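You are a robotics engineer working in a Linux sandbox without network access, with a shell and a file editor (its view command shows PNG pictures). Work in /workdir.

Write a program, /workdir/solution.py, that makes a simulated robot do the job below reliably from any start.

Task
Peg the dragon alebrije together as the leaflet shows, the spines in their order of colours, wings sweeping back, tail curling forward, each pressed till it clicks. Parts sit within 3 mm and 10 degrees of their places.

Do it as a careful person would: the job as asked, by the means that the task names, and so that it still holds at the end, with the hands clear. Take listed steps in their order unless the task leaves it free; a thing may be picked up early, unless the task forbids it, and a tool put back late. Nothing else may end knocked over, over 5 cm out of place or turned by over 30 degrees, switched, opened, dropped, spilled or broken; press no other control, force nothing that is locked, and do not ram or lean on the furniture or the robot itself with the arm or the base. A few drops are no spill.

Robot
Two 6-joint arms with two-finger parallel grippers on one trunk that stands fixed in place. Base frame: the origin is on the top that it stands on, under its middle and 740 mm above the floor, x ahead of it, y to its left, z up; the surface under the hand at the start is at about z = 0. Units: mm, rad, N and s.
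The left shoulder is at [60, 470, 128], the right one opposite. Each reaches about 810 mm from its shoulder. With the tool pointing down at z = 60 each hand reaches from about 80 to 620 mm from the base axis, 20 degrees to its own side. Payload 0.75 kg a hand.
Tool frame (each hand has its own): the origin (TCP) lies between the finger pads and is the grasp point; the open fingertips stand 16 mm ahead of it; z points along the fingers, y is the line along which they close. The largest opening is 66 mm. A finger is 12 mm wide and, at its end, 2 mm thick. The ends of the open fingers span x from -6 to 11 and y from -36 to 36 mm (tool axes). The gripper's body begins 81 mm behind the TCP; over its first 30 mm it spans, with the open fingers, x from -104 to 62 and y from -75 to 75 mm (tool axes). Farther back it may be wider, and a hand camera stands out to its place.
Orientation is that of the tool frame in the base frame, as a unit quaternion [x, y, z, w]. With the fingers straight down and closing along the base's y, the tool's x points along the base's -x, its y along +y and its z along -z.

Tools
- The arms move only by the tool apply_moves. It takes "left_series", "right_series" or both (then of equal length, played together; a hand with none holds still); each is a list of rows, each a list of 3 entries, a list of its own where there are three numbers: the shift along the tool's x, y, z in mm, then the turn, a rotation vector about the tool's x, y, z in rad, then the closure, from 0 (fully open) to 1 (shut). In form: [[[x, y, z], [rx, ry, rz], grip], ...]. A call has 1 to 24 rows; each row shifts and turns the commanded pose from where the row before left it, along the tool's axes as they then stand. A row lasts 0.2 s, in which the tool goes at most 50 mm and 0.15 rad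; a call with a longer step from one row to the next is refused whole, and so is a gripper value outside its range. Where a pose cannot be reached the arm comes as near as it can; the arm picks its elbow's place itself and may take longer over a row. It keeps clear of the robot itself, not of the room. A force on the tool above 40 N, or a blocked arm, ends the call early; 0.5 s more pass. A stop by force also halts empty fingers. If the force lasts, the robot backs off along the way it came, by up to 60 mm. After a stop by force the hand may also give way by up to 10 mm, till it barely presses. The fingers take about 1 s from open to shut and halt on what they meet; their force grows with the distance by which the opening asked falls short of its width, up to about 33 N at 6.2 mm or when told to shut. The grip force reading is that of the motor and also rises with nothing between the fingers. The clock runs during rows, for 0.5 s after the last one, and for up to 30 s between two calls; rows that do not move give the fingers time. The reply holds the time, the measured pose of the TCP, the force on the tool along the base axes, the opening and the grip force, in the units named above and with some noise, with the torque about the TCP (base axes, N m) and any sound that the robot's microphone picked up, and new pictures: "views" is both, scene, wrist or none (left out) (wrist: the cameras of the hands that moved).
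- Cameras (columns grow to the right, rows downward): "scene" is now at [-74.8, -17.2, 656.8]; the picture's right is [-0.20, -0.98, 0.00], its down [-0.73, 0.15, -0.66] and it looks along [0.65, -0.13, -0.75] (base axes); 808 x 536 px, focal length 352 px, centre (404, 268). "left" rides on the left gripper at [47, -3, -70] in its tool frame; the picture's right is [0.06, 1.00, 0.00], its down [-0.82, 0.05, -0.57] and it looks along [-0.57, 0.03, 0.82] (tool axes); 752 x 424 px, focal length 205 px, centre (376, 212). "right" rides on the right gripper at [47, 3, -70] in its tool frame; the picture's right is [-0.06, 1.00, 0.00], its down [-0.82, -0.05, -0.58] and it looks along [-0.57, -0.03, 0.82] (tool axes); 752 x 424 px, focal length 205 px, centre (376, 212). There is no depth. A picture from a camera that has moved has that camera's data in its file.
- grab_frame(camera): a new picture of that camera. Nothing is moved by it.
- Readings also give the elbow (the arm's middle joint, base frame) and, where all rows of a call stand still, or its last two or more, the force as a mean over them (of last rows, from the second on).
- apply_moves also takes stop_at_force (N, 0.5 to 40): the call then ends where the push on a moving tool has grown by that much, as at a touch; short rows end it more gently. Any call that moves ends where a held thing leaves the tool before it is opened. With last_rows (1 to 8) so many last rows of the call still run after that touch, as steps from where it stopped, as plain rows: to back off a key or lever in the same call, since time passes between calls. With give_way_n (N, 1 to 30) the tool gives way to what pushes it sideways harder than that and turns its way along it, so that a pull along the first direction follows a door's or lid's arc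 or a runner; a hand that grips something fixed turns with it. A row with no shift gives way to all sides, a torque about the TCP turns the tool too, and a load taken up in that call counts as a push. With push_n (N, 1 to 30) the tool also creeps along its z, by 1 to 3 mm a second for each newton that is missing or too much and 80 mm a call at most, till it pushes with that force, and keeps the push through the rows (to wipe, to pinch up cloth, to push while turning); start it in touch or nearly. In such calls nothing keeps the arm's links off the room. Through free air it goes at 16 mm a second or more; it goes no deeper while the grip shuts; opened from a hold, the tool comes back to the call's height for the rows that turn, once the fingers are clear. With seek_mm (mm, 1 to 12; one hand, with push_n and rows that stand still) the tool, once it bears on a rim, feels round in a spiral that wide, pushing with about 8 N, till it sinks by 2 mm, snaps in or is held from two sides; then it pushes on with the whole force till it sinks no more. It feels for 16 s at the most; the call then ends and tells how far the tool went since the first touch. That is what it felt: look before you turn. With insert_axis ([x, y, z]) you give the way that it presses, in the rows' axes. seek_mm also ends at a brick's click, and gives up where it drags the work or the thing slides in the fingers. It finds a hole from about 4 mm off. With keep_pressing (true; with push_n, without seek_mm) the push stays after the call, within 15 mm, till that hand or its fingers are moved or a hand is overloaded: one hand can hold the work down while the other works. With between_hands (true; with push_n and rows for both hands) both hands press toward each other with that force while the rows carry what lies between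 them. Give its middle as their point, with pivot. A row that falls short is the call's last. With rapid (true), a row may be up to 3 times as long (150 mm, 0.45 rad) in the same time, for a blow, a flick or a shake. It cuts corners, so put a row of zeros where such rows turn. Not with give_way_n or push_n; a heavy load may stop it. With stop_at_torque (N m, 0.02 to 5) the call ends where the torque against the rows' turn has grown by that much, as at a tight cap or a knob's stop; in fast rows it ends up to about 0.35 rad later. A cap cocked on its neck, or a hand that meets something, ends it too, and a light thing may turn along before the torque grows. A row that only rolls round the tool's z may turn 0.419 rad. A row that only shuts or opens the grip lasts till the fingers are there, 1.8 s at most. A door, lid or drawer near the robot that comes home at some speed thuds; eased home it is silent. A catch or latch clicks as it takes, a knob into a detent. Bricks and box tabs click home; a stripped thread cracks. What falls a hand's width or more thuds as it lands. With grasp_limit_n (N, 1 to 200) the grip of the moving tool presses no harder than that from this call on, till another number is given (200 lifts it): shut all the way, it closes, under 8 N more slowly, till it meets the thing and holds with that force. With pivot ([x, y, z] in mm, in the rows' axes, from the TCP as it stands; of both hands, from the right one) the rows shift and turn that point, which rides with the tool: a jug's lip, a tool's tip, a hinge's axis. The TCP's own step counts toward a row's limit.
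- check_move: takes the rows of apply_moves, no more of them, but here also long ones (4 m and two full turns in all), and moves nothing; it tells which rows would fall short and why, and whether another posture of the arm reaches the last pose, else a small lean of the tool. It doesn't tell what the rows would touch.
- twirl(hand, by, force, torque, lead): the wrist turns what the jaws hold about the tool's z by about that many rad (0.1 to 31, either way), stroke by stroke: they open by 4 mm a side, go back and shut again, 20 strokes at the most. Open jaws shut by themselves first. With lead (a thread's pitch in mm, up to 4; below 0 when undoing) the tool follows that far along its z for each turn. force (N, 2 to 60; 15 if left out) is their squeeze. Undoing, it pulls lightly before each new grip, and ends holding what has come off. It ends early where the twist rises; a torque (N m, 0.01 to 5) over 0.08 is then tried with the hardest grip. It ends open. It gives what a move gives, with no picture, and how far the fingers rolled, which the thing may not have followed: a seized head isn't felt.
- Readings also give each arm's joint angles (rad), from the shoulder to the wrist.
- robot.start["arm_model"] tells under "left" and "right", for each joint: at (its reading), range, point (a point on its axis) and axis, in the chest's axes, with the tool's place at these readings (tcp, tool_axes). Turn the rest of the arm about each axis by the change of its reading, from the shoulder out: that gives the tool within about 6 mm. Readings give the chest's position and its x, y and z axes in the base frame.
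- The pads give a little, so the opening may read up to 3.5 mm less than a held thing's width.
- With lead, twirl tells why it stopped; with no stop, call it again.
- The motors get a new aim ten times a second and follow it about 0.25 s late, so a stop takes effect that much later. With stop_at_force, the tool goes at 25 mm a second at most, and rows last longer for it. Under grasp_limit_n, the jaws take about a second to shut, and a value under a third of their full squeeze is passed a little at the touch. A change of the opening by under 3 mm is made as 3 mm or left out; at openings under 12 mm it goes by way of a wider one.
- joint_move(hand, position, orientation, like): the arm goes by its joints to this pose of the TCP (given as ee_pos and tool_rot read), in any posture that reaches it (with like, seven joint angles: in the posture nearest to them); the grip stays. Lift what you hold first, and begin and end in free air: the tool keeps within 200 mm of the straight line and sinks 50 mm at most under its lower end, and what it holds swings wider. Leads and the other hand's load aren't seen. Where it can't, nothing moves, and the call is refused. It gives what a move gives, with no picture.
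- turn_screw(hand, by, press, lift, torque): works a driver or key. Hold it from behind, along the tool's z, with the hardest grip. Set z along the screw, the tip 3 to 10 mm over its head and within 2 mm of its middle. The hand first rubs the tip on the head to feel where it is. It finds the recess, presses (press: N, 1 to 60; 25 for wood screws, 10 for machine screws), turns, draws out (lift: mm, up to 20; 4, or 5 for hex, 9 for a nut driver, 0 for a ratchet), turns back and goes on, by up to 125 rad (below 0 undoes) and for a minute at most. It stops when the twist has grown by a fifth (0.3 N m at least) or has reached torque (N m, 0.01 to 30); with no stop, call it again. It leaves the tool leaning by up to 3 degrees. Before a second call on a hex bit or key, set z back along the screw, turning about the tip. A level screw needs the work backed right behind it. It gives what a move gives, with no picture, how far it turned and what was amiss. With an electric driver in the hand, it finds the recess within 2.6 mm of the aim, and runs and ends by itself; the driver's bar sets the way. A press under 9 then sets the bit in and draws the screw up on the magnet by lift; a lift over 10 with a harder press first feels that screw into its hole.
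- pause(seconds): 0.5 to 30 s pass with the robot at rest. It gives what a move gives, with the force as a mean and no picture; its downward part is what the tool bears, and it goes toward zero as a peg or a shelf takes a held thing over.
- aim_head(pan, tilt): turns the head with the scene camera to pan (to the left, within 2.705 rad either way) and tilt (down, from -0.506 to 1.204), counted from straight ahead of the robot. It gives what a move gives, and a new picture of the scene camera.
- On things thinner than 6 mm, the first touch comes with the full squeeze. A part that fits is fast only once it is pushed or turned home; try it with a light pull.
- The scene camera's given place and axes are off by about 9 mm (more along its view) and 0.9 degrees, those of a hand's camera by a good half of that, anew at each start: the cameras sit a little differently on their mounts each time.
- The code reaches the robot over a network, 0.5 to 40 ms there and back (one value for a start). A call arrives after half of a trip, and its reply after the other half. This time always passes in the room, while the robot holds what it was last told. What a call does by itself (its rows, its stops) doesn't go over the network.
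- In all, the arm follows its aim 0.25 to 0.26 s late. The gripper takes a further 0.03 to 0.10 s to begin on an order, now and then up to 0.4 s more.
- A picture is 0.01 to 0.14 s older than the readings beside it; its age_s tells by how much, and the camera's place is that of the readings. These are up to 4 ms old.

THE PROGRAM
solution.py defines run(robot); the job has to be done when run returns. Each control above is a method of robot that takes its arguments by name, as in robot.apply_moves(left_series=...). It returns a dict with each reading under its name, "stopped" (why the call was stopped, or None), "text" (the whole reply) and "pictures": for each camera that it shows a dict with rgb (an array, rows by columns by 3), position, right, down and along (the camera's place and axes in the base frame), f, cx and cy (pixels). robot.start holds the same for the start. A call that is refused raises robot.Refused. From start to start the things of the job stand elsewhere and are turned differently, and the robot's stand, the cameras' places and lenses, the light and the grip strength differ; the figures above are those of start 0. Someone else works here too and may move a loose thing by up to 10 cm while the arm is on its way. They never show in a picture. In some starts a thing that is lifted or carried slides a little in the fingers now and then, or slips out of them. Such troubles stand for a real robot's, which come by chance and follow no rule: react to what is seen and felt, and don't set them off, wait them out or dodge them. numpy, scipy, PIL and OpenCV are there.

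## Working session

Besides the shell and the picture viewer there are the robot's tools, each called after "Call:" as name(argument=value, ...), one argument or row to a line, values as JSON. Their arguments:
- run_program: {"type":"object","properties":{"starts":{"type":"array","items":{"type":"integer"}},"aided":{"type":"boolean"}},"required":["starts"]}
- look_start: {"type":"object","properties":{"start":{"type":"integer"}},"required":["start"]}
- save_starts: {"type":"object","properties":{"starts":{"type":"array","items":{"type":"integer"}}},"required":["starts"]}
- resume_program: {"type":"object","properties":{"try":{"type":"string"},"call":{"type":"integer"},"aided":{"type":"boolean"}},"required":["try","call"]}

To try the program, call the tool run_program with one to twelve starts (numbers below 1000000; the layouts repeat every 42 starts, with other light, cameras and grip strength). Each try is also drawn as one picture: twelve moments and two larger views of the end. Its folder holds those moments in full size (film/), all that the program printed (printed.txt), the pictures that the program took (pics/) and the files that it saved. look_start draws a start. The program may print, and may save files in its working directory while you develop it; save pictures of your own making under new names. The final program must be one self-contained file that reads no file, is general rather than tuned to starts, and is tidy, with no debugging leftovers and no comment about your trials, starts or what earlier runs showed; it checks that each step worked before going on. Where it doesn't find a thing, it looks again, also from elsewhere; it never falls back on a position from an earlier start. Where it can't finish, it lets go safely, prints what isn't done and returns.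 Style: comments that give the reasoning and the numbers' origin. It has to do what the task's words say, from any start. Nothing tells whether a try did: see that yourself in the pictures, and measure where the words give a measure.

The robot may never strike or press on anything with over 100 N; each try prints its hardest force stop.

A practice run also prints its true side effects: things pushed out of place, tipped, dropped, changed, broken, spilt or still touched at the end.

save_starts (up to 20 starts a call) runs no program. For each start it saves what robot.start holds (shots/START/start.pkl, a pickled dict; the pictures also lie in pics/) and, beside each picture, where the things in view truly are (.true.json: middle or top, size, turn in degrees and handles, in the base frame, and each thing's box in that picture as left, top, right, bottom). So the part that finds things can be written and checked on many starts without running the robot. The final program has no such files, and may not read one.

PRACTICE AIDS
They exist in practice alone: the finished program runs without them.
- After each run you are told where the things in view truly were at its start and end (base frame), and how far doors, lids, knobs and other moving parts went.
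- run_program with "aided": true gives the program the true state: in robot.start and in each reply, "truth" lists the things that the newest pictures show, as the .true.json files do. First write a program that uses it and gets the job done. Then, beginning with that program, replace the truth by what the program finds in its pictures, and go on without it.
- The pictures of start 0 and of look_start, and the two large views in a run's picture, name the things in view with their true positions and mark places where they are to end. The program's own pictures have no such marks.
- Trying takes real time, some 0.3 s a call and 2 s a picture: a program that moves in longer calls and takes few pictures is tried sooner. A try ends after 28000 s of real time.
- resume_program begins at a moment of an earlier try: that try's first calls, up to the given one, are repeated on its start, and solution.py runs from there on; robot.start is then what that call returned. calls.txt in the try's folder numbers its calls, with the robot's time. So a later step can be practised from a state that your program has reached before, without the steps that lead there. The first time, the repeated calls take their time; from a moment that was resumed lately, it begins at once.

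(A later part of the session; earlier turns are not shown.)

```bash
cd /workdir; cat src/e_job.py
```

```text
# ---------------------------------------------------------------------------
# The job
# ---------------------------------------------------------------------------

CRUISE = 255.0  # at this height of the TCP, a carried peg passes 20 mm over the finished dragon


def aim(point, yaw, pitch, distance):
    """Tool pose that shows a point in the free part of the hand's picture, above the fingers."""
    T = turn(z=yaw) @ DOWN @ turn(y=pitch)
    return shift(*(point - carry(T, np.array([47, 0, -70]) + distance * np.array([-np.sin(0.31), 0, np.cos(0.31)])))) @ T


class Job:
    def __init__(self, robot):
        self.rig, self.parts = Rig(robot), leaflet_steps()
        self.left, self.right = self.rig.arms
        self.paint = self.leaflet = self.overview = None
        self.bias = np.zeros(2)  # how far the head camera misplaces things
        self.holding = False  # whether the left hand holds the rump down

    # ----- where things are -----

    def other(self, arm):
        return self.right if arm is self.left else self.left

    def arm_for(self, part):
        return self.left if part.board == "left board" else self.right

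    def on_board(self, board):
        return [p for p in self.parts if p.board == board and p.state == "board"]

    def empty_sockets(self, board):
        return [p.socket for p in self.parts if p.board == board and p.state != "board"]

    def dragon_balls(self, D, parts=None):
        parts = [p for p in self.parts if p.state in ("slot", "home")] if parts is None else parts
        return np.concatenate([placed(D, DRAGON)] + [placed(p.seated(D), p.balls) for p in parts])

    def board_balls(self, board):
        B = self.rig.place(board)
        return np.concatenate([placed(B, BOARD_BALLS)] + [placed(p.standing(B), p.balls) for p in self.on_board(board)])

    def tall_balls(self):
        return POLE if self.leaflet is None else np.r_[POLE, placed(self.leaflet, LEAFLET)]

    def all_balls(self, arm):
        other = self.other(arm)
        return np.r_[self.tall_balls(), self.dragon_balls(self.rig.place("dragon")), self.board_balls("left board"),
                     self.board_balls("right board"), arm_balls(other, other.tool())]

    def rough_place(self, view, cues, thing, around, within, swing):
        if thing == "dragon":
            rating, T = search(view, dragon_template(cues), around, within, swing)
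        else:
            spots = [(*p.socket, 36) for p in self.on_board(thing)]
            spots += [(p.socket[0] + 30, p.socket[1], 80) for p in self.on_board(thing) if p.top[1] > 80]
            rating, T = search(view, board_template(cues, np.array(spots).reshape(-1, 3)), around, within, swing)
        dbg('rough', thing, round(rating, 2), T[:2, 3], np.degrees(yaw_of(T)))
        return T if rating > 0.45 else None

    def survey(self):
        """Find everything with the head camera, the arms out of its way."""
        missing, found = {"dragon": 0, "left board": 340, "right board": -340}, {}
        for pan, tilt in ((0, 1.0), (0.5, 0.85), (-0.5, 0.85)):
            picture = self.rig.call("aim_head", pan=pan, tilt=tilt)["pictures"]["scene"]
            view = View(picture, shift(*-self.bias) @ camera_pose(picture))
            cues = Cues(view)
            if pan == 0:
                self.overview = view
                rating, T = search(view, leaflet_template(cues), on_table(450, 0, -np.pi / 2), 280, 1.0)
                self.leaflet = T if rating > 0.25 else self.leaflet
            for thing, y in list(missing.items()):
                # At first a thing may be turned any way; later it has at most been pushed aside.
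                around, within, swing = ((on_table(300, y, 0), 300, np.pi) if self.paint is None
                                         else (self.rig.place(thing), 200, 1.2))
                T = self.rough_place(view, cues, thing, around, within, swing)
                if T is not None:
                    found[thing] = T
                    del missing[thing]
            if not missing:
                return found
        if self.paint is None:
            raise Trouble("not found: " + ", ".join(missing))
        return found

    def observe(self, arm, thing, picture=None):
        """Measure a thing's place in a hand picture. Returns its pose as seen, or None."""
        picture = arm.look() if picture is None else picture
        view, T, spread = arm.view(picture), self.rig.place(thing), self.rig.spread(arm, thing)
        unsure = np.hypot(*spread[:2]) > 25
        if thing != "dragon":
            found = fit_board(view, T, spread, 34 if unsure else 14, self.empty_sockets(thing))
        elif self.paint is not None:
            found = self.paint.fit(view, T, spread, 28 if unsure else 12)
        else:
            found = fit_slots(view, T, spread)
            if found is None and unsure:  # from afar, head and rump look much alike
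                found = fit_slots(view, T @ turn(z=np.pi), spread)
                if found is not None:
                    self.rig.forget(thing, T @ turn(z=np.pi))
        if found is None:
            dbg('NOT SEEN', thing)
            return None
        seen = inv(view.pose) @ found[0]
        flat = self.rig.update(arm, thing, seen, found[1])
        dbg(arm.name, thing, 'innov', d6(inv(T) @ found[0]), flat, '->', self.rig.state[self.rig.THINGS[thing]] * [1, 1, 57.3])
        return arm.camera() @ seen if flat else None

    # ----- getting about -----

    def travel(self, arm, goal, look=False):
        """Up, across and down to a pose, round the leaflet, the pole and the other arm."""
        def raised(T):
            top = arm.towards(T, CRUISE - T[2, 3])
            inward = np.r_[arm.shoulder[:2] - T[:2, 3], 0] / np.linalg.norm(arm.shoulder[:2] - T[:2, 3])
            high = [shift(*(d * inward + [0, 0, max(CRUISE - T[2, 3], 0)])) @ T for d in range(0, 100, 5)]
            return [top, next((T for T in high if arm.slack(T) > 0), top)]

        if np.linalg.norm(to6(inv(arm.tool()) @ goal) * [1, 1, 0, 100, 100, 100]) < 25:
            return arm.move(goal, look=look).get("pictures", {}).get(arm.name)
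        balls, goal = self.all_balls(arm), arm.reading_for(goal)
        up, down = raised(arm.command), raised(goal)[::-1]
        a, b = arm.joints(up[1]), arm.joints(down[0])
        best = -np.inf, None
        # Ways by one or two corners, each drawn in toward the shoulder.
        for corners in [()] + [((share, radius),) for radius in (400, 330, 260) for share in (0.5, 0.8, 0.2)] + [
                ((0, radius), (1, radius)) for radius in (400, 330, 260)]:
            via = []
            for share, radius in corners:
                q = a + share * (b - a)
                via.append(frame(arm.forward(q)[:3, :3], [*(arm.shoulder[:2] + radius * np.array([np.cos(q[0]), np.sin(q[0])])), CRUISE]))
            poses = arm.path(up[1], via + down[:1], 40, 0.25) + down[:1]
            room = min(min(clearance(arm, T, balls, arm.opening), 400 * (arm.slack(T) + 0.1)) for T in poses)
            if room > best[0] + 3:
                best = room, via
            if room > 30:
                break
        dbg('  travel', arm.name, goal[:3, 3], 'room', round(best[0]), len(best[1]))
        reply = arm.play(arm.rows(up + best[1] + down + [goal]) + arm.still(1), look=look)
        return reply["pictures"][arm.name] if look else None

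    def park(self, arm):
        goal = shift(290, arm.shoulder[1], 300) @ DOWN
        if np.linalg.norm(arm.read[:3, 3] - goal[:3, 3]) > 40:
            self.travel(arm, goal)

    def look_at(self, arm, point, yaw, pitch, distance):
        """A picture of a point from the free pose that comes nearest to the one asked for."""
        balls = self.all_balls(arm)
        changes = [(0.26 * i, 0.15 * j, 30 * k) for i in range(-11, 13) for j in range(-6, 3) for k in range(3)]
        for turned, tilted, farther in sorted(changes, key=lambda c: 0.4 * abs(c[0]) + abs(c[1]) + c[2] / 150):
            T = aim(point, yaw + turned, pitch + tilted, distance + farther)
            if arm.slack(T) > 0.08 and np.hypot(*(T[:2, 3] - arm.shoulder[:2])) > 150 and clearance(arm, T, balls, 66) > 30:
                return self.travel(arm, T, look=True)
        raise Trouble(f"the {arm.name} hand has no place to look from")

    def across(self, arm, T):
        """The hand's yaw that lays a thing's length across the picture, with the camera on the near side."""
        out = np.arctan2(*(T[:2, 3] - arm.shoulder[:2])[::-1])
        return min((yaw_of(T) + side * np.pi / 2 for side in (-1, 1)), key=lambda yaw: abs(wrap(yaw - out)))

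    # ----- getting to know the robot and the things -----

    def calibrate(self, rough, aside):
        """Look at the dragon and its own board with each hand, and learn the arms' errors from that."""
        self.rig.reset()
        for thing, T in rough.items():
            self.rig.forget(thing, T)
        paint, sightings, spines = Paint(), 0, []
        for arm in sorted(self.rig.arms, key=lambda arm: np.linalg.norm(arm.shoulder - rough["dragon"][:3, 3])):
            board, shots, boards = arm.name + " board", [], []
            # Views from differing sides and slants tell the joints' offsets from the camera's.
            for x, turned, pitch in ((-40, 0, 0.15), (30, 0, 0.15), (-10, -0.5 * arm.side, -0.35)):
                D = self.rig.place("dragon")
                picture = self.look_at(arm, carry(D, [x, 0, 100]), self.across(arm, D) + turned + aside, pitch, 175)
                shots.append((picture, arm.opening))
                seen = self.observe(arm, "dragon", picture)
                if seen is not None:
                    paint.learn(arm.view(picture), seen)
                    sightings += 1
            for turned, pitch, opening in ((0, 0, 66), (np.pi / 2, 0, 40), (0, -0.4, 66)):
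                B = self.rig.place(board)
                arm.open_to(opening)
                picture = self.look_at(arm, carry(B, [0, 0, 18]), yaw_of(B) + turned + aside, pitch, 210)
                shots.append((picture, arm.opening))
                seen = self.observe(arm, board, picture)
                if seen is not None:
                    boards.append((arm.view(picture), seen))
            self.park(arm)
            fingers = find_fingers([(View(picture, arm.mount, arm.zoom), opening) for picture, opening in shots])
            if fingers is None or len(boards) < 2 or sightings < 2:
                raise Trouble(f"the {arm.name} camera did not make out its fingers, its board and the dragon")
            arm.fingers = inv(arm.mount) @ fingers
            dbg('fingers', d6(fingers), 'cal', np.degrees(self.rig.state[arm.errors][:6]))
            if arm is self.left:
                self.sort_spines(boards)
        return paint

    def sort_spines(self, boards):
        """Give each colour the socket in which it stands."""
        shown = np.zeros((7, 7))
        for view, B in boards:
            cues = Cues(view)
            uv = view.project([np.c_[lattice(x + np.arange(-5, 6), y + np.arange(-2, 3)), np.full(55, 40)]
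                               for x, y in SPINE_SOCKETS], B)
            shown += [view.sample(uv, np.float32(cues.paint * np.exp(-(cues.hue_off(hue) / 16) ** 2))).mean(1)
                      for hue in HUES.values()]
        colours, sockets = linear_sum_assignment(shown, maximize=True)
        dbg('colours', sockets, shown[colours, sockets])
        for part, socket in zip(self.parts, sockets):
            part.socket = SPINE_SOCKETS[socket]

    def has_moved(self, thing, before):
        """Whether a thing looks different in two head pictures taken alike."""
        balls = self.dragon_balls(self.rig.place(thing)) if thing == "dragon" else self.board_balls(thing)
        uv = before.project(balls[::3, None, :3] + np.pad(lattice(range(-12, 13, 3), range(-12, 13, 3)), ((0, 0), (0, 1))))
        old, new = (view.sample(uv[before.holds(uv)]) for view in (before, self.overview))
        share = np.mean(np.abs(old - new * old.mean(0) / new.mean(0)).max(1) > 40)
        dbg('changed', thing, round(share, 3))
        return share > 0.05

    def prepare(self):
        """A thing that is moved during the calibration would spoil it, so it is then done again."""
        for arm in self.rig.arms:
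            arm.move(shift(290, arm.shoulder[1], 300) @ DOWN)
        rough = self.survey()
        for aside in (0, 0.3, -0.3, 0.6, -0.6):
            before = self.overview
            try:
                paint = self.calibrate(rough, aside)
            except Trouble as trouble:
                print(trouble)
                dbg('TROUBLE', trouble)
                paint = None
                self.get_clear()
            again = self.survey()
            if paint is not None and not any([self.has_moved(thing, before) for thing in rough]):
                break
            rough = again
        if paint is None:
            raise Trouble("the cameras could not be calibrated")
        self.paint = paint
        self.bias = np.median([T[:2, 3] - self.rig.place(thing)[:2, 3] for thing, T in rough.items()], axis=0)
        if self.leaflet is not None:
            self.leaflet = shift(*-self.bias) @ self.leaflet

    # ----- the dragon's place -----

    def needs_hold(self, part):
        """The head overhangs the front legs: a push of 10 N there tips the dragon."""
        return bool(SLOTS[part.slot, 0] < -60)

    def grasps(self, part):
        return part.grasps if part.hold is None else [inv(part.hold.pose)]

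    def best_grasp(self, part, D):
        """The grasp with the most room at the board and at the dragon, and that room in mm."""
        arm, tall = self.arm_for(part), self.tall_balls()
        if self.needs_hold(part):
            tall = np.r_[tall, arm_balls(self.left, D @ BACK)]
        earlier = self.dragon_balls(D, self.parts[:self.parts.index(part)])
        options = []
        for grasp in self.grasps(part):
            put = part.seated(D) @ grasp
            room = min(clearance(arm, put, tall), 150 * arm.slack(shift(z=65) @ put), 200 * (3.02 - abs(arm.joints(put)[5] - self.rig.state[arm.errors][5])))
            if self.needs_hold(part):
                room = min(room, 150 * self.left.slack(shift(z=60) @ D @ BACK), clearance(self.left, D @ BACK, self.tall_balls()))
            if part.hold is None:
                take = part.standing(self.rig.place(part.board)) @ grasp
                fixed = min(clearance(arm, take, self.tall_balls()), 150 * arm.slack(take))
                room = min(room, clearance(arm, take, np.r_[earlier, tall[len(self.tall_balls()):]]), np.inf if fixed > 0 else fixed)
                options.append((min(room, fixed, 25) - 1e-3 * len(options), room, grasp))
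            else:
                options.append((room, room, grasp))
        return max(options, key=lambda option: option[0])[1:]

    def plan_room(self, part, margin, squeeze=0):
        """A slide to a place that suits this part and the others of its stage, if possible the next stage too."""
< truncated lines 280-291 >
... margin / 150

        def wanted(D):
            own = reach(stages[0], D)
            return np.where(own > margin / 150, 600 * np.maximum(0.4 - own, 0), np.inf) + 500 * beyond(D)  # a bent arm is stiffer

        def fault(D):
            if any(self.best_grasp(p, D)[0] < margin for p in stages[0][::-1]):
                return np.inf
            if len(stages) == 1 or beyond(D):
                return 0
            return 500 * any(self.best_grasp(p, D)[0] < 0.8 * margin for p in stages[1][::-1])

        free = [arm for arm in self.rig.arms if not any(p.state == "hand" and self.arm_for(p) is arm for p in self.parts)]
        taken = {p.name for p in self.parts if p.state in ("slot", "home")}
        grasps = [RUMP] * ("tail" not in taken) + [SNOUT_LEANING if "horn" in taken else SNOUT]
        plates = np.array([[*arm.shoulder[:2], 0, 125] for arm in self.rig.arms])
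        tall = self.tall_balls()
        low = np.r_[tall[tall[:, 2] < 190], plates, self.board_balls("left board"), self.board_balls("right board")]
        holds = [(arm, grasp) for arm in free for grasp in grasps]
        low, tall = (balls - [0, 0, 0, squeeze] for balls in (low, tall[tall[:, 2] > 125]))
        return holds and plan_slide(self.rig.place("dragon"), low, tall, holds, wanted, fault)

    def slide(self, arm, grasp, poses):
        planned = self.rig.place("dragon")
        self.park(self.other(arm))
        arm.open_to(66)
        self.approach(arm, "dragon", lambda: shift(z=85) @ self.rig.place("dragon") @ grasp)
        if np.linalg.norm(to6(inv(planned) @ self.rig.place("dragon")) * [1, 1, 0, 0, 0, 150]) > 25:
            raise Trouble("the dragon is not where the slide was planned from")
        target = self.rig.place("dragon") @ grasp
        arm.move(shift(z=60) @ target, shift(z=20) @ target, stride=20)
        arm.hover(target, np.zeros(3), 2.5)
        arm.open_to(fork(grasp))
        dbg('dragon grip', arm.opening, arm.force)
        start, lag = arm.tool(), inv(arm.read) @ arm.command
        goals = [D @ inv(planned) @ start for D in poses]
        try:
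            commands = [arm.reading_for(T) @ lag for T in goals]
            arm.shove(commands)
            # The load leaves the hand up to 15 mm behind: make that up, then take the strain off the arm.
            behind = np.clip(goals[-1][:2, 3] - arm.tool()[:2, 3], -15, 15)
            dbg('slid', behind, d6(inv(goals[-1]) @ arm.tool()), arm.force, arm.opening)
            arm.shove([shift(*share * behind) @ commands[-1] for share in (1, 1, 0.2)])
        finally:
            self.rig.forget("dragon", arm.tool() @ inv(start) @ self.rig.place("dragon"))
            arm.open_to(66)
            picture = arm.rise(100, look=True)["pictures"][arm.name]
        if self.observe(arm, "dragon", picture) is None:
            self.locate(arm, "dragon")
        dbg('slid off by', d6(inv(poses[-1]) @ self.rig.place("dragon")))

    def make_room(self, part):
        """Slide the dragon until the hands reach this part's slot and those of its stage."""
        unfinished = False
        for _ in range(12):
            stage = [p for p in self.parts if p.state in ("board", "hand") and self.arm_for(p) is self.arm_for(part)
                     and self.needs_hold(p) == self.needs_hold(part)]
            room = min(self.best_grasp(p, self.rig.place("dragon"))[0] for p in stage)
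            dbg('room', part.name, round(room))
            if room > 8 and not unfinished:
                return
            self.hold_down(False)
            # The balls are drawn generously: where there is no way between them, they are made smaller.
            legs = self.plan_room(part, 22) or room <= 8 and (self.plan_room(part, 16, 7) or self.plan_room(part, 11, 14))
            if not legs:
                break
            # The dragon strays a little from the plan, so it is looked at again after each stretch.
            (arm, grasp), poses = legs[0]
            count = len(poses) if len(poses) < 13 else 9
            unfinished = len(legs) > 1 or count < len(poses)
            dbg('SLIDE', arm.name, grasp[0, 3], [len(leg[1]) for leg in legs], poses[count - 1][:2, 3], np.degrees(yaw_of(poses[count - 1])))
            self.slide(arm, grasp, poses[:count])
        if self.best_grasp(part, self.rig.place("dragon"))[0] < 0:
            raise Trouble(f"there is no room to work on the {part.name}")

    def locate(self, arm, thing):
        """Look at a thing from well above, and from another side if need be."""
        T = self.rig.place(thing)
        for turned in (0, 0.8, -0.8):
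            picture = self.look_at(arm, carry(T, [0, 0, 100 if thing == "dragon" else 18]), self.across(arm, T) + turned, 0, 220)
            if self.observe(arm, thing, picture) is not None:
                return
            self.rig.forget(thing)
        raise Trouble(f"the {thing} is not where it was")

    def approach(self, arm, thing, goal):
        """Go to a pose over a thing, goal(), and see that the thing is still there."""
        for _ in range(2):
            picture = self.travel(arm, goal(), look=True)
            self.check_hold(arm, picture)
            if self.observe(arm, thing, picture) is None:
                self.locate(arm, thing)
            elif np.linalg.norm((goal() - arm.tool())[:2, 3]) < 25:
                return
        raise Trouble(f"the {thing} does not show from where the hand has to work")

    # ----- one part -----

    def check_hold(self, arm, picture):
        """See how the part in this hand, if any, lies there now."""
        for part in self.parts:
            if part.state == "hand" and self.arm_for(part) is arm:
                if arm.opening < part.thickness / 3:
                    part.state, part.hold = "lost", None
                    raise Trouble(f"the {part.name} has slipped out")
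                quality = part.hold.follow(arm.own_view(picture))
                dbg('  held', round(quality, 2), part.hold.slide * [1, 1, 57.3], d6(inv(part.hold.first) @ part.hold.pose @ shift(z=-PEG))[[0, 2, 4]] + [0, PEG, 0], arm.opening)

    def pick(self, part):
        arm, grasp = self.arm_for(part), self.best_grasp(part, self.rig.place("dragon"))[1]

        def target(height):
            return shift(z=height) @ part.standing(self.rig.place(part.board)) @ grasp

        arm.open_to(part.opening)
        clear = max(p.top[1] for p in self.on_board(part.board)) + 45 - grasp[2, 3]
        self.approach(arm, part.board, lambda: target(max(clear, 85)))
        arm.move(target(clear), target(40), stride=20)
        self.observe(arm, part.board)
        arm.hover(target(0), np.zeros(3), 0.9)
        picture = arm.open_to(0, look=True)["pictures"][arm.name]
        off, board = to6(inv(target(0)) @ arm.tool()), inv(arm.tool()) @ self.rig.place(part.board)
        dbg('closed', arm.opening, arm.force, d6(inv(target(0)) @ arm.tool()))
        if abs(arm.opening - part.thickness + 1) > 3:
            arm.open_to(part.opening)
            raise Trouble(f"the {part.name} is not between the fingers")
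        # The pads centre the part and lay it flat; along them it stays as it stood.
        part.state, part.hold = "hand", Hold(part, inv(grasp @ from6(off * [1, 0, 1, 0, 1, 0])), arm.own_view(picture))
        if part.lean:  # a leaning peg binds in its socket
            peg = part.standing(self.rig.place(part.board)) @ shift(z=-PEG / 2)
            arm.jump(peg @ turn(y=-part.lean / 2) @ inv(peg) @ arm.command)
        picture = arm.rise(80, look=True)["pictures"][arm.name]
        self.rig.touch(part.board)
        self.check_hold(arm, picture)
        lying, lifted = (stands_out(arm.view(picture), T) for T in (self.rig.place(part.board), arm.tool() @ board))
        dbg('  board', round(1000 * lying), round(1000 * lifted))
        if lifted < lying + 0.01:
            self.observe(arm, part.board, picture)
        else:
            arm.move(target(4), stride=6)
            arm.open_to(part.opening)
            part.state, part.hold = "board", None
            raise Trouble(f"the board came up with the {part.name}")

    def insert(self, part):
        """Set the peg into its slot, feeling round a little where it meets the rim."""
        arm = self.arm_for(part)

        def target(x, y, height):
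            return part.seated(self.rig.place("dragon")) @ shift(x, y, height + PEG) @ inv(part.hold.pose)

        def where():
            return carry(inv(part.seated(self.rig.place("dragon"))) @ arm.tool() @ part.hold.pose, [0, 0, -PEG])

        # Where the camera would look past an end of the dragon, the first look is taken from nearer its middle.
        eye = carry(inv(self.rig.place("dragon")) @ target(0, 0, 0), [47, 0, -70])[0]
        self.approach(arm, "dragon", lambda: target(np.clip(eye, -140, 130) - eye, 0, 64))
        arm.move(target(0, 0, 55), target(0, 0, 24), stride=20)
        # A slot takes a tip from 1.3 mm off. Along the pads, where the part can slide, the search goes wider.
        for x, y in ((0, 0), (0, 0), (2, 0), (-2, 0), (0, 1.6), (0, -1.6), (4, 0), (-4, 0)):
            picture = arm.look()
            self.check_hold(arm, picture)
            self.observe(arm, "dragon", picture)
            arm.hover(target(x, y, 4), carry(part.hold.pose, [0, 0, -PEG]), 0.55)
            log, step, free = [where()], -4.5 - where()[2], min(arm.force[2], 5)
            # The rim stops the tip about 1 mm below the slot's nominal height; friction alone may hold the arm up too.
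            for _ in range(6):
                arm.jump(shift(z=step) @ arm.command)
                log += [where(), arm.force[2]]
                step = -2.5
                if where()[2] < -6.5 or arm.force[2] > free + (5 if where()[2] > -4 else 8):
                    break
            dbg('PECK', part.name, (x, y), round(free), *log)
            self.rig.touch("dragon")
            if where()[2] < -6.5:
                return
            arm.rise(25)
        raise Trouble(f"the {part.name} did not find its slot")

    def push(self, arm, forces, depth):
        """Press harder and harder until a click; then take the load off again."""
        clicks, command, start = self.rig.clicks, arm.command, arm.tool()[2, 3]
        for force in forces:
            arm.play(arm.still(6), push_n=force)
            dbg('  press', force, round(start - arm.tool()[2, 3], 1), arm.force, arm.opening)
            if self.rig.clicks > clicks or start - arm.tool()[2, 3] > depth:
                break
        arm.jump(shift(z=arm.tool()[2, 3] - start - 2) @ command)
        self.rig.touch("dragon")
        return self.rig.clicks > clicks

    def press_in_grip(self, part):
        arm = self.arm_for(part)
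        left = (arm.tool() @ part.hold.pose)[2, 3] - SLOTS[part.slot, 2] - SEAT
        # The fingers slip from about 22 N; on a horn they do so from 16 N, and turn it.
        clicked = self.push(arm, (8, 12) if part.name == "horn" else (8, 13, 18, 24, 30), left + 4)
        arm.open_to(part.thickness + 9)
        part.state, part.hold = "home" if clicked else "slot", None
        arm.rise(part.top[1] + 30)

    def press_on_top(self, part):
        """Where the part slips in the grip before it clicks, the shut fingertips press on its top."""
        arm, grasp = self.arm_for(part), self.best_grasp(part, self.rig.place("dragon"))[1]

        def target(height):
            return part.seated(self.rig.place("dragon")) @ shift(part.top[0], 0, part.top[1] + 18 + height) @ frame(
                (turn(z=yaw_of(grasp @ DOWN)) @ DOWN)[:3, :3]) @ shift(-2.5)

        arm.open_to(30)
        self.approach(arm, "dragon", lambda: target(30))
        arm.open_to(0)
        arm.hover(target(8), np.array([2.5, 0, 18]), 0.7)
        if self.push(arm, (8, 14, 20, 25, 30), 16):
            part.state = "home"
        arm.rise(30)

    def hold_down(self, wanted):
        """Begin or end pressing the rump onto the table with the left fingertips."""
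        arm = self.left
        if wanted and not self.holding:
            self.park(self.right)
            arm.open_to(16)
            self.approach(arm, "dragon", lambda: shift(z=60) @ self.rig.place("dragon") @ BACK)
            arm.move(shift(z=25) @ self.rig.place("dragon") @ BACK)
            arm.hover(shift(z=8) @ self.rig.place("dragon") @ BACK, np.zeros(3), 2)
            self.holding = True
            arm.play(arm.still(6), push_n=12, keep_pressing=True)
            self.rig.touch("dragon")
            dbg('hold', arm.force, d6(inv(self.rig.place("dragon") @ BACK) @ arm.tool()))
            if np.linalg.norm((arm.tool() - self.rig.place("dragon") @ BACK)[:3, 3]) > 9:
                raise Trouble("the left hand has missed the rump")
        elif self.holding and not wanted:
            self.holding = False
            self.rig.touch("dragon")
            arm.jump(arm.command)
            arm.rise(60)

    def mount(self, part):
        arm = self.arm_for(part)
        if part.state != "slot":
            self.make_room(part)
        self.hold_down(self.needs_hold(part))
        if not self.holding:
            self.park(self.other(arm))
        if part.state == "board":
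            self.pick(part)
        if part.state == "hand":
            self.insert(part)
            self.press_in_grip(part)
        if part.state == "slot":
            self.press_on_top(part)
        if part.state != "home":
            raise Trouble(f"the {part.name} has not clicked")

    def get_clear(self):
        self.hold_down(False)
        for arm in self.rig.arms:
            self.park(arm)

    def recover(self):
        """Get clear, and see whether anything has been moved."""
        self.get_clear()
        for thing, T in self.survey().items():
            change = to6(inv(self.rig.place(thing)) @ T)
            dbg('survey', thing, d6(inv(self.rig.place(thing)) @ T))
            if np.linalg.norm(change[:2]) > 16 or abs(change[5]) > 0.13:
                self.rig.forget(thing, T)
                arm = min(self.rig.arms, key=lambda arm: np.linalg.norm(arm.shoulder - T[:3, 3]))
                self.locate(arm, thing)
                self.park(arm)

    def work(self):
        self.prepare()
        for part in self.parts:
            for attempt in range(6):
                dbg('=====', part.name, part.state)
                try:
                    if attempt:
                        self.recover()
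                    if part.state != "home":
                        self.mount(part)
                    break
                except Trouble as trouble:
                    print(f"{part.name}: {trouble}")
                    dbg('TROUBLE', trouble)
                    if part.state == "lost":
                        self.recover()
                        break
            if part.state != "home":
                break
        self.get_clear()
        print("not done:", [p.name for p in self.parts if p.state != "home"])


def run(robot):
    Job(robot).work()
```

```bash
cd /workdir; sed -n 276,295p src/e_job.py; cat src/c_rig.py
```

```text
        return max(options, key=lambda option: option[0])[1:]

    def plan_room(self, part, margin, squeeze=0):
        """A slide to a place that suits this part and the others of its stage, if possible the next stage too."""
        stages = [[p for p in self.parts[k:m] if p.state in ("board", "hand")] for k, m in ((0, 7), (7, 11), (11, 14))]
        now = next(k for k, stage in enumerate(stages) if part in stage)
        stages = [stage for stage in stages[now:] if stage]

        def reach(stage, D):
            """Least slack of the arms' joints over the ends of a stage."""
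            slacks = [np.max([self.arm_for(p).slack(p.seated(D) @ shift(z=65) @ grasp) for grasp in self.grasps(p)], axis=0)
                      for p in (stage[0], stage[-1])]
            return np.min(slacks + [self.left.slack(D @ shift(z=60) @ BACK)] * self.needs_hold(stage[0]), axis=0)

        def beyond(D):
            return len(stages) > 1 and reach(stages[1], D) < 0.8 * margin / 150

        def wanted(D):
            own = reach(stages[0], D)
            return np.where(own > margin / 150, 600 * np.maximum(0.4 - own, 0), np.inf) + 500 * beyond(D)  # a bent arm is stiffer
# ---------------------------------------------------------------------------
# The arms, and what is learnt about their errors
# ---------------------------------------------------------------------------


class Trouble(Exception):
    """A step did not go as planned; the job looks round and takes it up again."""


class Arm:
    """One arm. Its "read" poses are those of the motors; "true" ones are corrected by the cameras."""

    def __init__(self, rig, name, first):
        start = rig.robot.start
        model = start["arm_model"][name]
        points = np.array(model["point"], float)
        self.rig, self.name = rig, name
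        self.side = 1 if name == "left" else -1
        self.errors = slice(first, first + 13)  # in the filter: 6 joint offsets, the camera's mount and lens
        self.shoulder = points[1] + start["chest position"]
        self.upper, self.fore = np.linalg.norm(points[3] - points[1]), np.linalg.norm(points[5] - points[3])
        self.hand = np.linalg.norm(model["tcp"] - points[5])
        upper = points[3] - points[1]
        self.crank = np.arctan2(upper @ np.cross(model["axis"][1], [0, 0, 1]), upper[2]) - model["at"][1]
        self.take(start)
        self.command, self.grip, self.lags = self.read, 0.0, []
        self.mount = inv(self.read) @ camera_pose(start["pictures"][name])
        self.fingers = inv(self.mount)  # in the camera's frame

    def take(self, reply):
        axes = Rotation.from_quat(reply[self.name + "_tool_rot"]).as_matrix()
        self.read = frame(axes, reply[self.name + "_ee_pos"])
        self.opening, self.angles = reply[self.name + "_grip_width"], list(reply[self.name + "_joint angles"])
        self.force = np.array(reply.get(self.name + "_mean force", reply[self.name + "_force"]), float)

    def forward(self, q):
        T = shift(*self.shoulder) @ turn(z=q[0]) @ turn(y=q[1] + self.crank) @ shift(z=self.upper)
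        T = T @ turn(y=q[2] - self.crank) @ shift(z=self.fore)
        return T @ turn(z=q[3]) @ turn(y=q[4]) @ turn(z=q[5]) @ shift(z=self.hand)

    def joints(self, T):
        """Elbow-up joint angles for a pose or a stack of them; beyond reach, those of the stretched arm."""
        x, y, z = np.moveaxis(T[..., :3, 3] - self.hand * T[..., :3, 2] - self.shoulder, -1, 0)
        bend = (x * x + y * y + z * z - self.upper ** 2 - self.fore ** 2) / (2 * self.upper * self.fore)
        azimuth, bend = np.arctan2(y, x), np.arccos(np.clip(bend, -1, 1))
        lean = np.arctan2(np.hypot(x, y), z) - np.arctan2(self.fore * np.sin(bend), self.upper + self.fore * np.cos(bend))
        # The rows of the tool's axes, turned back through the waist and then through the forearm's slope.
        u, v, w = np.moveaxis(T[..., :3, :3], (-2, -1), (0, 1))
        u, v = np.cos(azimuth) * u + np.sin(azimuth) * v, np.cos(azimuth) * v - np.sin(azimuth) * u
        u, w = np.cos(lean + bend) * u - np.sin(lean + bend) * w, np.cos(lean + bend) * w + np.sin(lean + bend) * u
        return np.array([azimuth, lean - self.crank, bend + self.crank, np.arctan2(v[2], u[2]),
                         np.arccos(np.clip(w[2], -1, 1)), np.arctan2(w[1], -w[0])])

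    def slack(self, T):
        """Least room (rad) to a joint's limit, the stretched elbow or the straight wrist."""
        q = (self.joints(T).T - self.rig.state[self.errors][:6]).T
        return np.min([q[1] + 1.8, 1.22 - q[1], q[2] - 0.4, 3.1 - q[2], 2.0 - abs(q[3]),
                       q[4] - 0.15, 2.199 - q[4], 3.05 - abs(q[5])], axis=0)

    def camera(self, read=None, state=None):
        read = self.read if read is None else read
        error = (self.rig.state if state is None else state)[self.errors]
        q = self.joints(read)
        return self.forward(q + error[:6]) @ inv(self.forward(q)) @ read @ self.mount @ from6(error[6:12])

    def tool(self, read=None):
        return self.camera(read) @ self.fingers

    def reading_for(self, target):
        read = target
        for _ in range(3):
            read = read @ inv(self.tool(read)) @ target
        return read

    def view(self, picture):
        return View(picture, self.camera(), self.zoom)

    def own_view(self, picture):
        """The picture as a view in the tool frame."""
        return View(picture, inv(self.fingers), self.zoom)

    @property
    def zoom(self):
        return 1 + self.rig.state[self.errors][-1]

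    def links(self, T):
        """Shoulder, elbow and wrist."""
        azimuth, lean = self.joints(T)[:2] + [0, self.crank]
        up = np.array([np.cos(azimuth) * np.sin(lean), np.sin(azimuth) * np.sin(lean), np.cos(lean)])
        return np.array([self.shoulder, self.shoulder + self.upper * up, carry(T, [0, 0, -self.hand])])

    def path(self, start, goals, stride=30.0, swing=0.13):
        """Poses along straight lines through the goals; the wrist turns the way that its joints allow."""
        poses = []
        for goal in goals:
            q0, q1, way = self.joints(start), self.joints(goal), goal[:3, 3] - start[:3, 3]
            direct = to6(inv(start) @ goal)
            by_joints = max(np.linalg.norm(direct[3:]), abs(q1[5] - q0[5])) > 0.6

            def between(share):
                turned = self.forward(q0 + share * (q1 - q0)) if by_joints and share < 1 else start @ from6(share * direct)
                return frame(turned[:3, :3], start[:3, 3] + share * way)

            probe = [between(s) for s in np.linspace(0, 1, 7)]
            turning = 6 * max(np.linalg.norm(to6(inv(a) @ b)[3:]) for a, b in zip(probe, probe[1:]))
            count = int(np.ceil(max(np.linalg.norm(way) / stride, turning / swing) - 0.01))
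            poses += [between(k / count) for k in range(1, count + 1)]
            start = goal
        return poses

    def rows(self, goals, stride=30.0, swing=0.13):
        rows, here = [], self.command
        for pose in self.path(here, goals, stride, swing):
            step = to6(inv(here) @ pose)
            step[:3] = step[:3].round(1)  # as the robot rounds them
            rows.append([step[:3].tolist(), step[3:].tolist(), self.grip])
            here = here @ from6(step)
        return rows

    def still(self, count):
        return [[[0, 0, 0], [0, 0, 0], self.grip] for _ in range(count)]

    def play(self, rows, look=False, **options):
        """Send rows, 24 to a call. After a stop, the command is taken to be where the tool is."""
        for k in range(0, len(rows), 24):
            views = "wrist" if look and k + 24 >= len(rows) else "none"
            reply = self.rig.call("apply_moves", views=views, **{self.name + "_series": rows[k:k + 24]}, **options)
            for row in rows[k:k + 24]:
                self.command = self.command @ from6(row[0] + row[1])
            if reply["stopped"]:
                self.command = self.read
                raise Trouble(f"the {self.name} arm was stopped ({reply['stopped']})")
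        return reply

    def move(self, *targets, stride=30.0, rest=1, **options):
        return self.play(self.rows([self.reading_for(t) for t in targets], stride) + self.still(rest), **options)

    def shove(self, commands):
        """Go slowly through poses. A thing that rattles in the half-open fingers ends a call; then go on from there."""
        poses = self.path(self.command, commands, 8, 0.05)
        while poses:
            try:
                return self.play(self.rows(poses, 12, 0.1) + self.still(1))
            except Trouble as trouble:
                if "left the tool" not in str(trouble):
                    raise
                poses = poses[np.argmin([np.linalg.norm((T - self.read)[:2, 3]) for T in poses]) + 1:]

    def jump(self, command):
        """A short move by the joints. Unlike rows, which scatter by a millimetre, it repeats to 0.2 mm."""
        command = frame(command[:3, :3], command[:3, 3].round())  # the robot takes whole millimetres
        reply = self.rig.call("joint_move", hand=self.name, position=command[:3, 3].tolist(), like=self.angles,
                              orientation=Rotation.from_matrix(command[:3, :3]).as_quat().round(4).tolist())
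        self.command = self.read if reply["stopped"] else command
        if reply["stopped"]:
            raise Trouble(f"the {self.name} arm was stopped ({reply['stopped']})")

    def lag(self):
        return wrap(self.joints(self.command) - self.joints(self.read))

    def lower(self, command):
        """Come down on a pose from above and from one side, so that friction leaves the same lag each time."""
        out = command[:2, 3] - self.shoulder[:2]
        self.jump(shift(*3 * np.array([out[1], -out[0]]) / np.linalg.norm(out), 16) @ command)
        self.jump(command)

    def hover(self, target, point, within):
        """Bring the tool to a true pose, with its given point (tool frame) less than so many mm off sideways."""
        # Friction leaves the tool up to a centimetre high or low, much as it did at the last hover near here.
        read, goal, log = self.reading_for(target), carry(target, point), []
        q = self.joints(read)
        lag = next((lag for place, lag in self.lags[::-1] if np.linalg.norm(place - goal) < 60), self.lag())
        command = self.forward(q + lag) @ inv(self.forward(q)) @ read
        for attempt in range(7):
            self.lower(command)
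            error, tilt = goal - carry(self.tool(), point), to6(target @ inv(self.tool()))[3:]
            log.append(error.round(1).tolist())
            if np.linalg.norm(error) > 14 or np.linalg.norm(tilt) > 0.09:
                raise Trouble(f"something is in the {self.name} hand's way")
            if attempt < 2 and np.linalg.norm(tilt) > 0.012:
                command = frame(turn(*tilt)[:3, :3] @ command[:3, :3],
                                self.command[:3, 3] + target[:3, 3] - self.tool()[:3, 3])
            elif np.linalg.norm(error[:2]) < within + 0.05 * attempt and -2.2 < error[2] < 1.5:
                break
            else:
                command = shift(*error) @ (self.command if attempt < 3 else command)
        self.lags.append((goal, self.lag()))
        dbg('  hover', log, np.degrees(tilt))

    def rise(self, height, **options):
        """Straight up after a descent: shoulder, elbow and wrist first turn back through their friction."""
        q = self.joints(self.command)
        self.jump(shift(z=4) @ self.forward(q + [0, -0.015, -0.018, 0, 0.008, 0]) @ inv(self.forward(q)) @ self.command)
        self.jump(shift(z=14) @ self.command)
        return self.play(self.rows([self.towards(self.command, height - 18)], 20) + self.still(1), **options)

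    def towards(self, T, height):
        """The pose so much higher, or as high as the arm reaches straight above it."""
        return next((shift(z=z) @ T for z in np.arange(height, 0, -5) if self.slack(shift(z=z) @ T) > 0), T)

    def open_to(self, width, **options):
        self.grip = float(np.clip(1 - width / 66, 0, 1))
        return self.play(self.still(2), **options)

    def look(self):
        return self.play(self.still(1), look=True)["pictures"][self.name]


class Rig:
    """The robot, with a Kalman filter over its errors and the places of the things on the table."""
    THINGS = {"dragon": slice(26, 29), "left board": slice(29, 32), "right board": slice(32, 35)}

    def __init__(self, robot):
        self.robot, self.clicks = robot, 0
        self.left, self.right = self.arms = Arm(self, "left", 0), Arm(self, "right", 13)
        self.reset()

    def reset(self):
        self.state = np.zeros(35)
        # The stated errors: a few degrees over the joints, half a degree and some mm in a camera's mount.
        arm = [0.015, 0.015, 0.015, 0.03, 0.03, 0.04] + [7] * 3 + [0.006] * 3 + [0.008]
        self.covariance = np.diag(np.array(arm * 2 + [30, 30, 0.2] * 3, float) ** 2)

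    def call(self, name, **arguments):
        try:
            reply = getattr(self.robot, name)(**arguments)
        except self.robot.Refused as refusal:
            raise Trouble(f"the robot refused a move ({refusal})") from None
        self.clicks += "snap" in reply["text"]
        for arm in self.arms:
            if arm.name + "_ee_pos" in reply:
                arm.take(reply)
        return reply

    def place(self, thing):
        return on_table(*self.state[self.THINGS[thing]])

    def forget(self, thing, T=None):
        """Treat a thing as moved, to T if that is given."""
        part = self.THINGS[thing]
        if T is not None:
            self.state[part] = T[0, 3], T[1, 3], yaw_of(T)
        self.covariance[part, :] = self.covariance[:, part] = 0
        self.covariance[part, part] = np.diag([30.0, 30.0, 0.2]) ** 2

    def touch(self, thing):
        """A thing that was touched may have slid by a few millimetres."""
        part = self.THINGS[thing]
        self.covariance[part, part] += np.diag([2.0, 2.0, 0.015]) ** 2

    def update(self, eye, thing, seen, evidence):
        """Take in a thing's pose as seen in the frame of a camera.

        Returns False where it fits no flat place on the table, as when the thing is tilted.
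        """
        part, zoom, size = self.THINGS[thing], eye.zoom, len(self.state)

        def misfit(x):
            change = to6(inv(eye.camera(state=x) @ from6(x[size:]) @ seen) @ on_table(*x[part]))
            return evidence @ np.r_[change, (1 + x[eye.errors][-1]) / zoom - 1, 1]

        # A single camera pose scatters by about 0.3 mm and 0.1 degrees round the model.
        scatter = np.diag([0.35] * 3 + [0.002] * 3) ** 2
        for moved in (False, True):
            if moved:
                self.forget(thing, eye.camera() @ seen)
            x = self.state
            for _ in range(2):
                r, J = jacobian(misfit, np.r_[x, np.zeros(6)])
                H = J[:, :size]
                r = r + H @ (self.state - x)
                S = H @ self.covariance @ H.T + J[:, size:] @ scatter @ J[:, size:].T + np.eye(7)
                gain = self.covariance @ H.T @ np.linalg.inv(S)
                x = self.state - gain @ r
            if r @ np.linalg.solve(S, r) < 27:  # chi-square of 7 values, passed once in 3000
                self.state, self.covariance = x, self.covariance - gain @ S @ gain.T
                return True
        return False

    def spread(self, eye, thing):
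        """Standard deviations of a thing's expected pose before a camera, allowing for a small push."""
        part, T = self.THINGS[thing], inv(eye.camera()) @ self.place(thing)
        _, J = jacobian(lambda x: to6(inv(eye.camera(state=x) @ T) @ on_table(*x[part])), self.state)
        return np.sqrt(np.diag(J @ self.covariance @ J.T) + np.array([8, 8, 0.7, 0.004, 0.004, 0.05]) ** 2)
```

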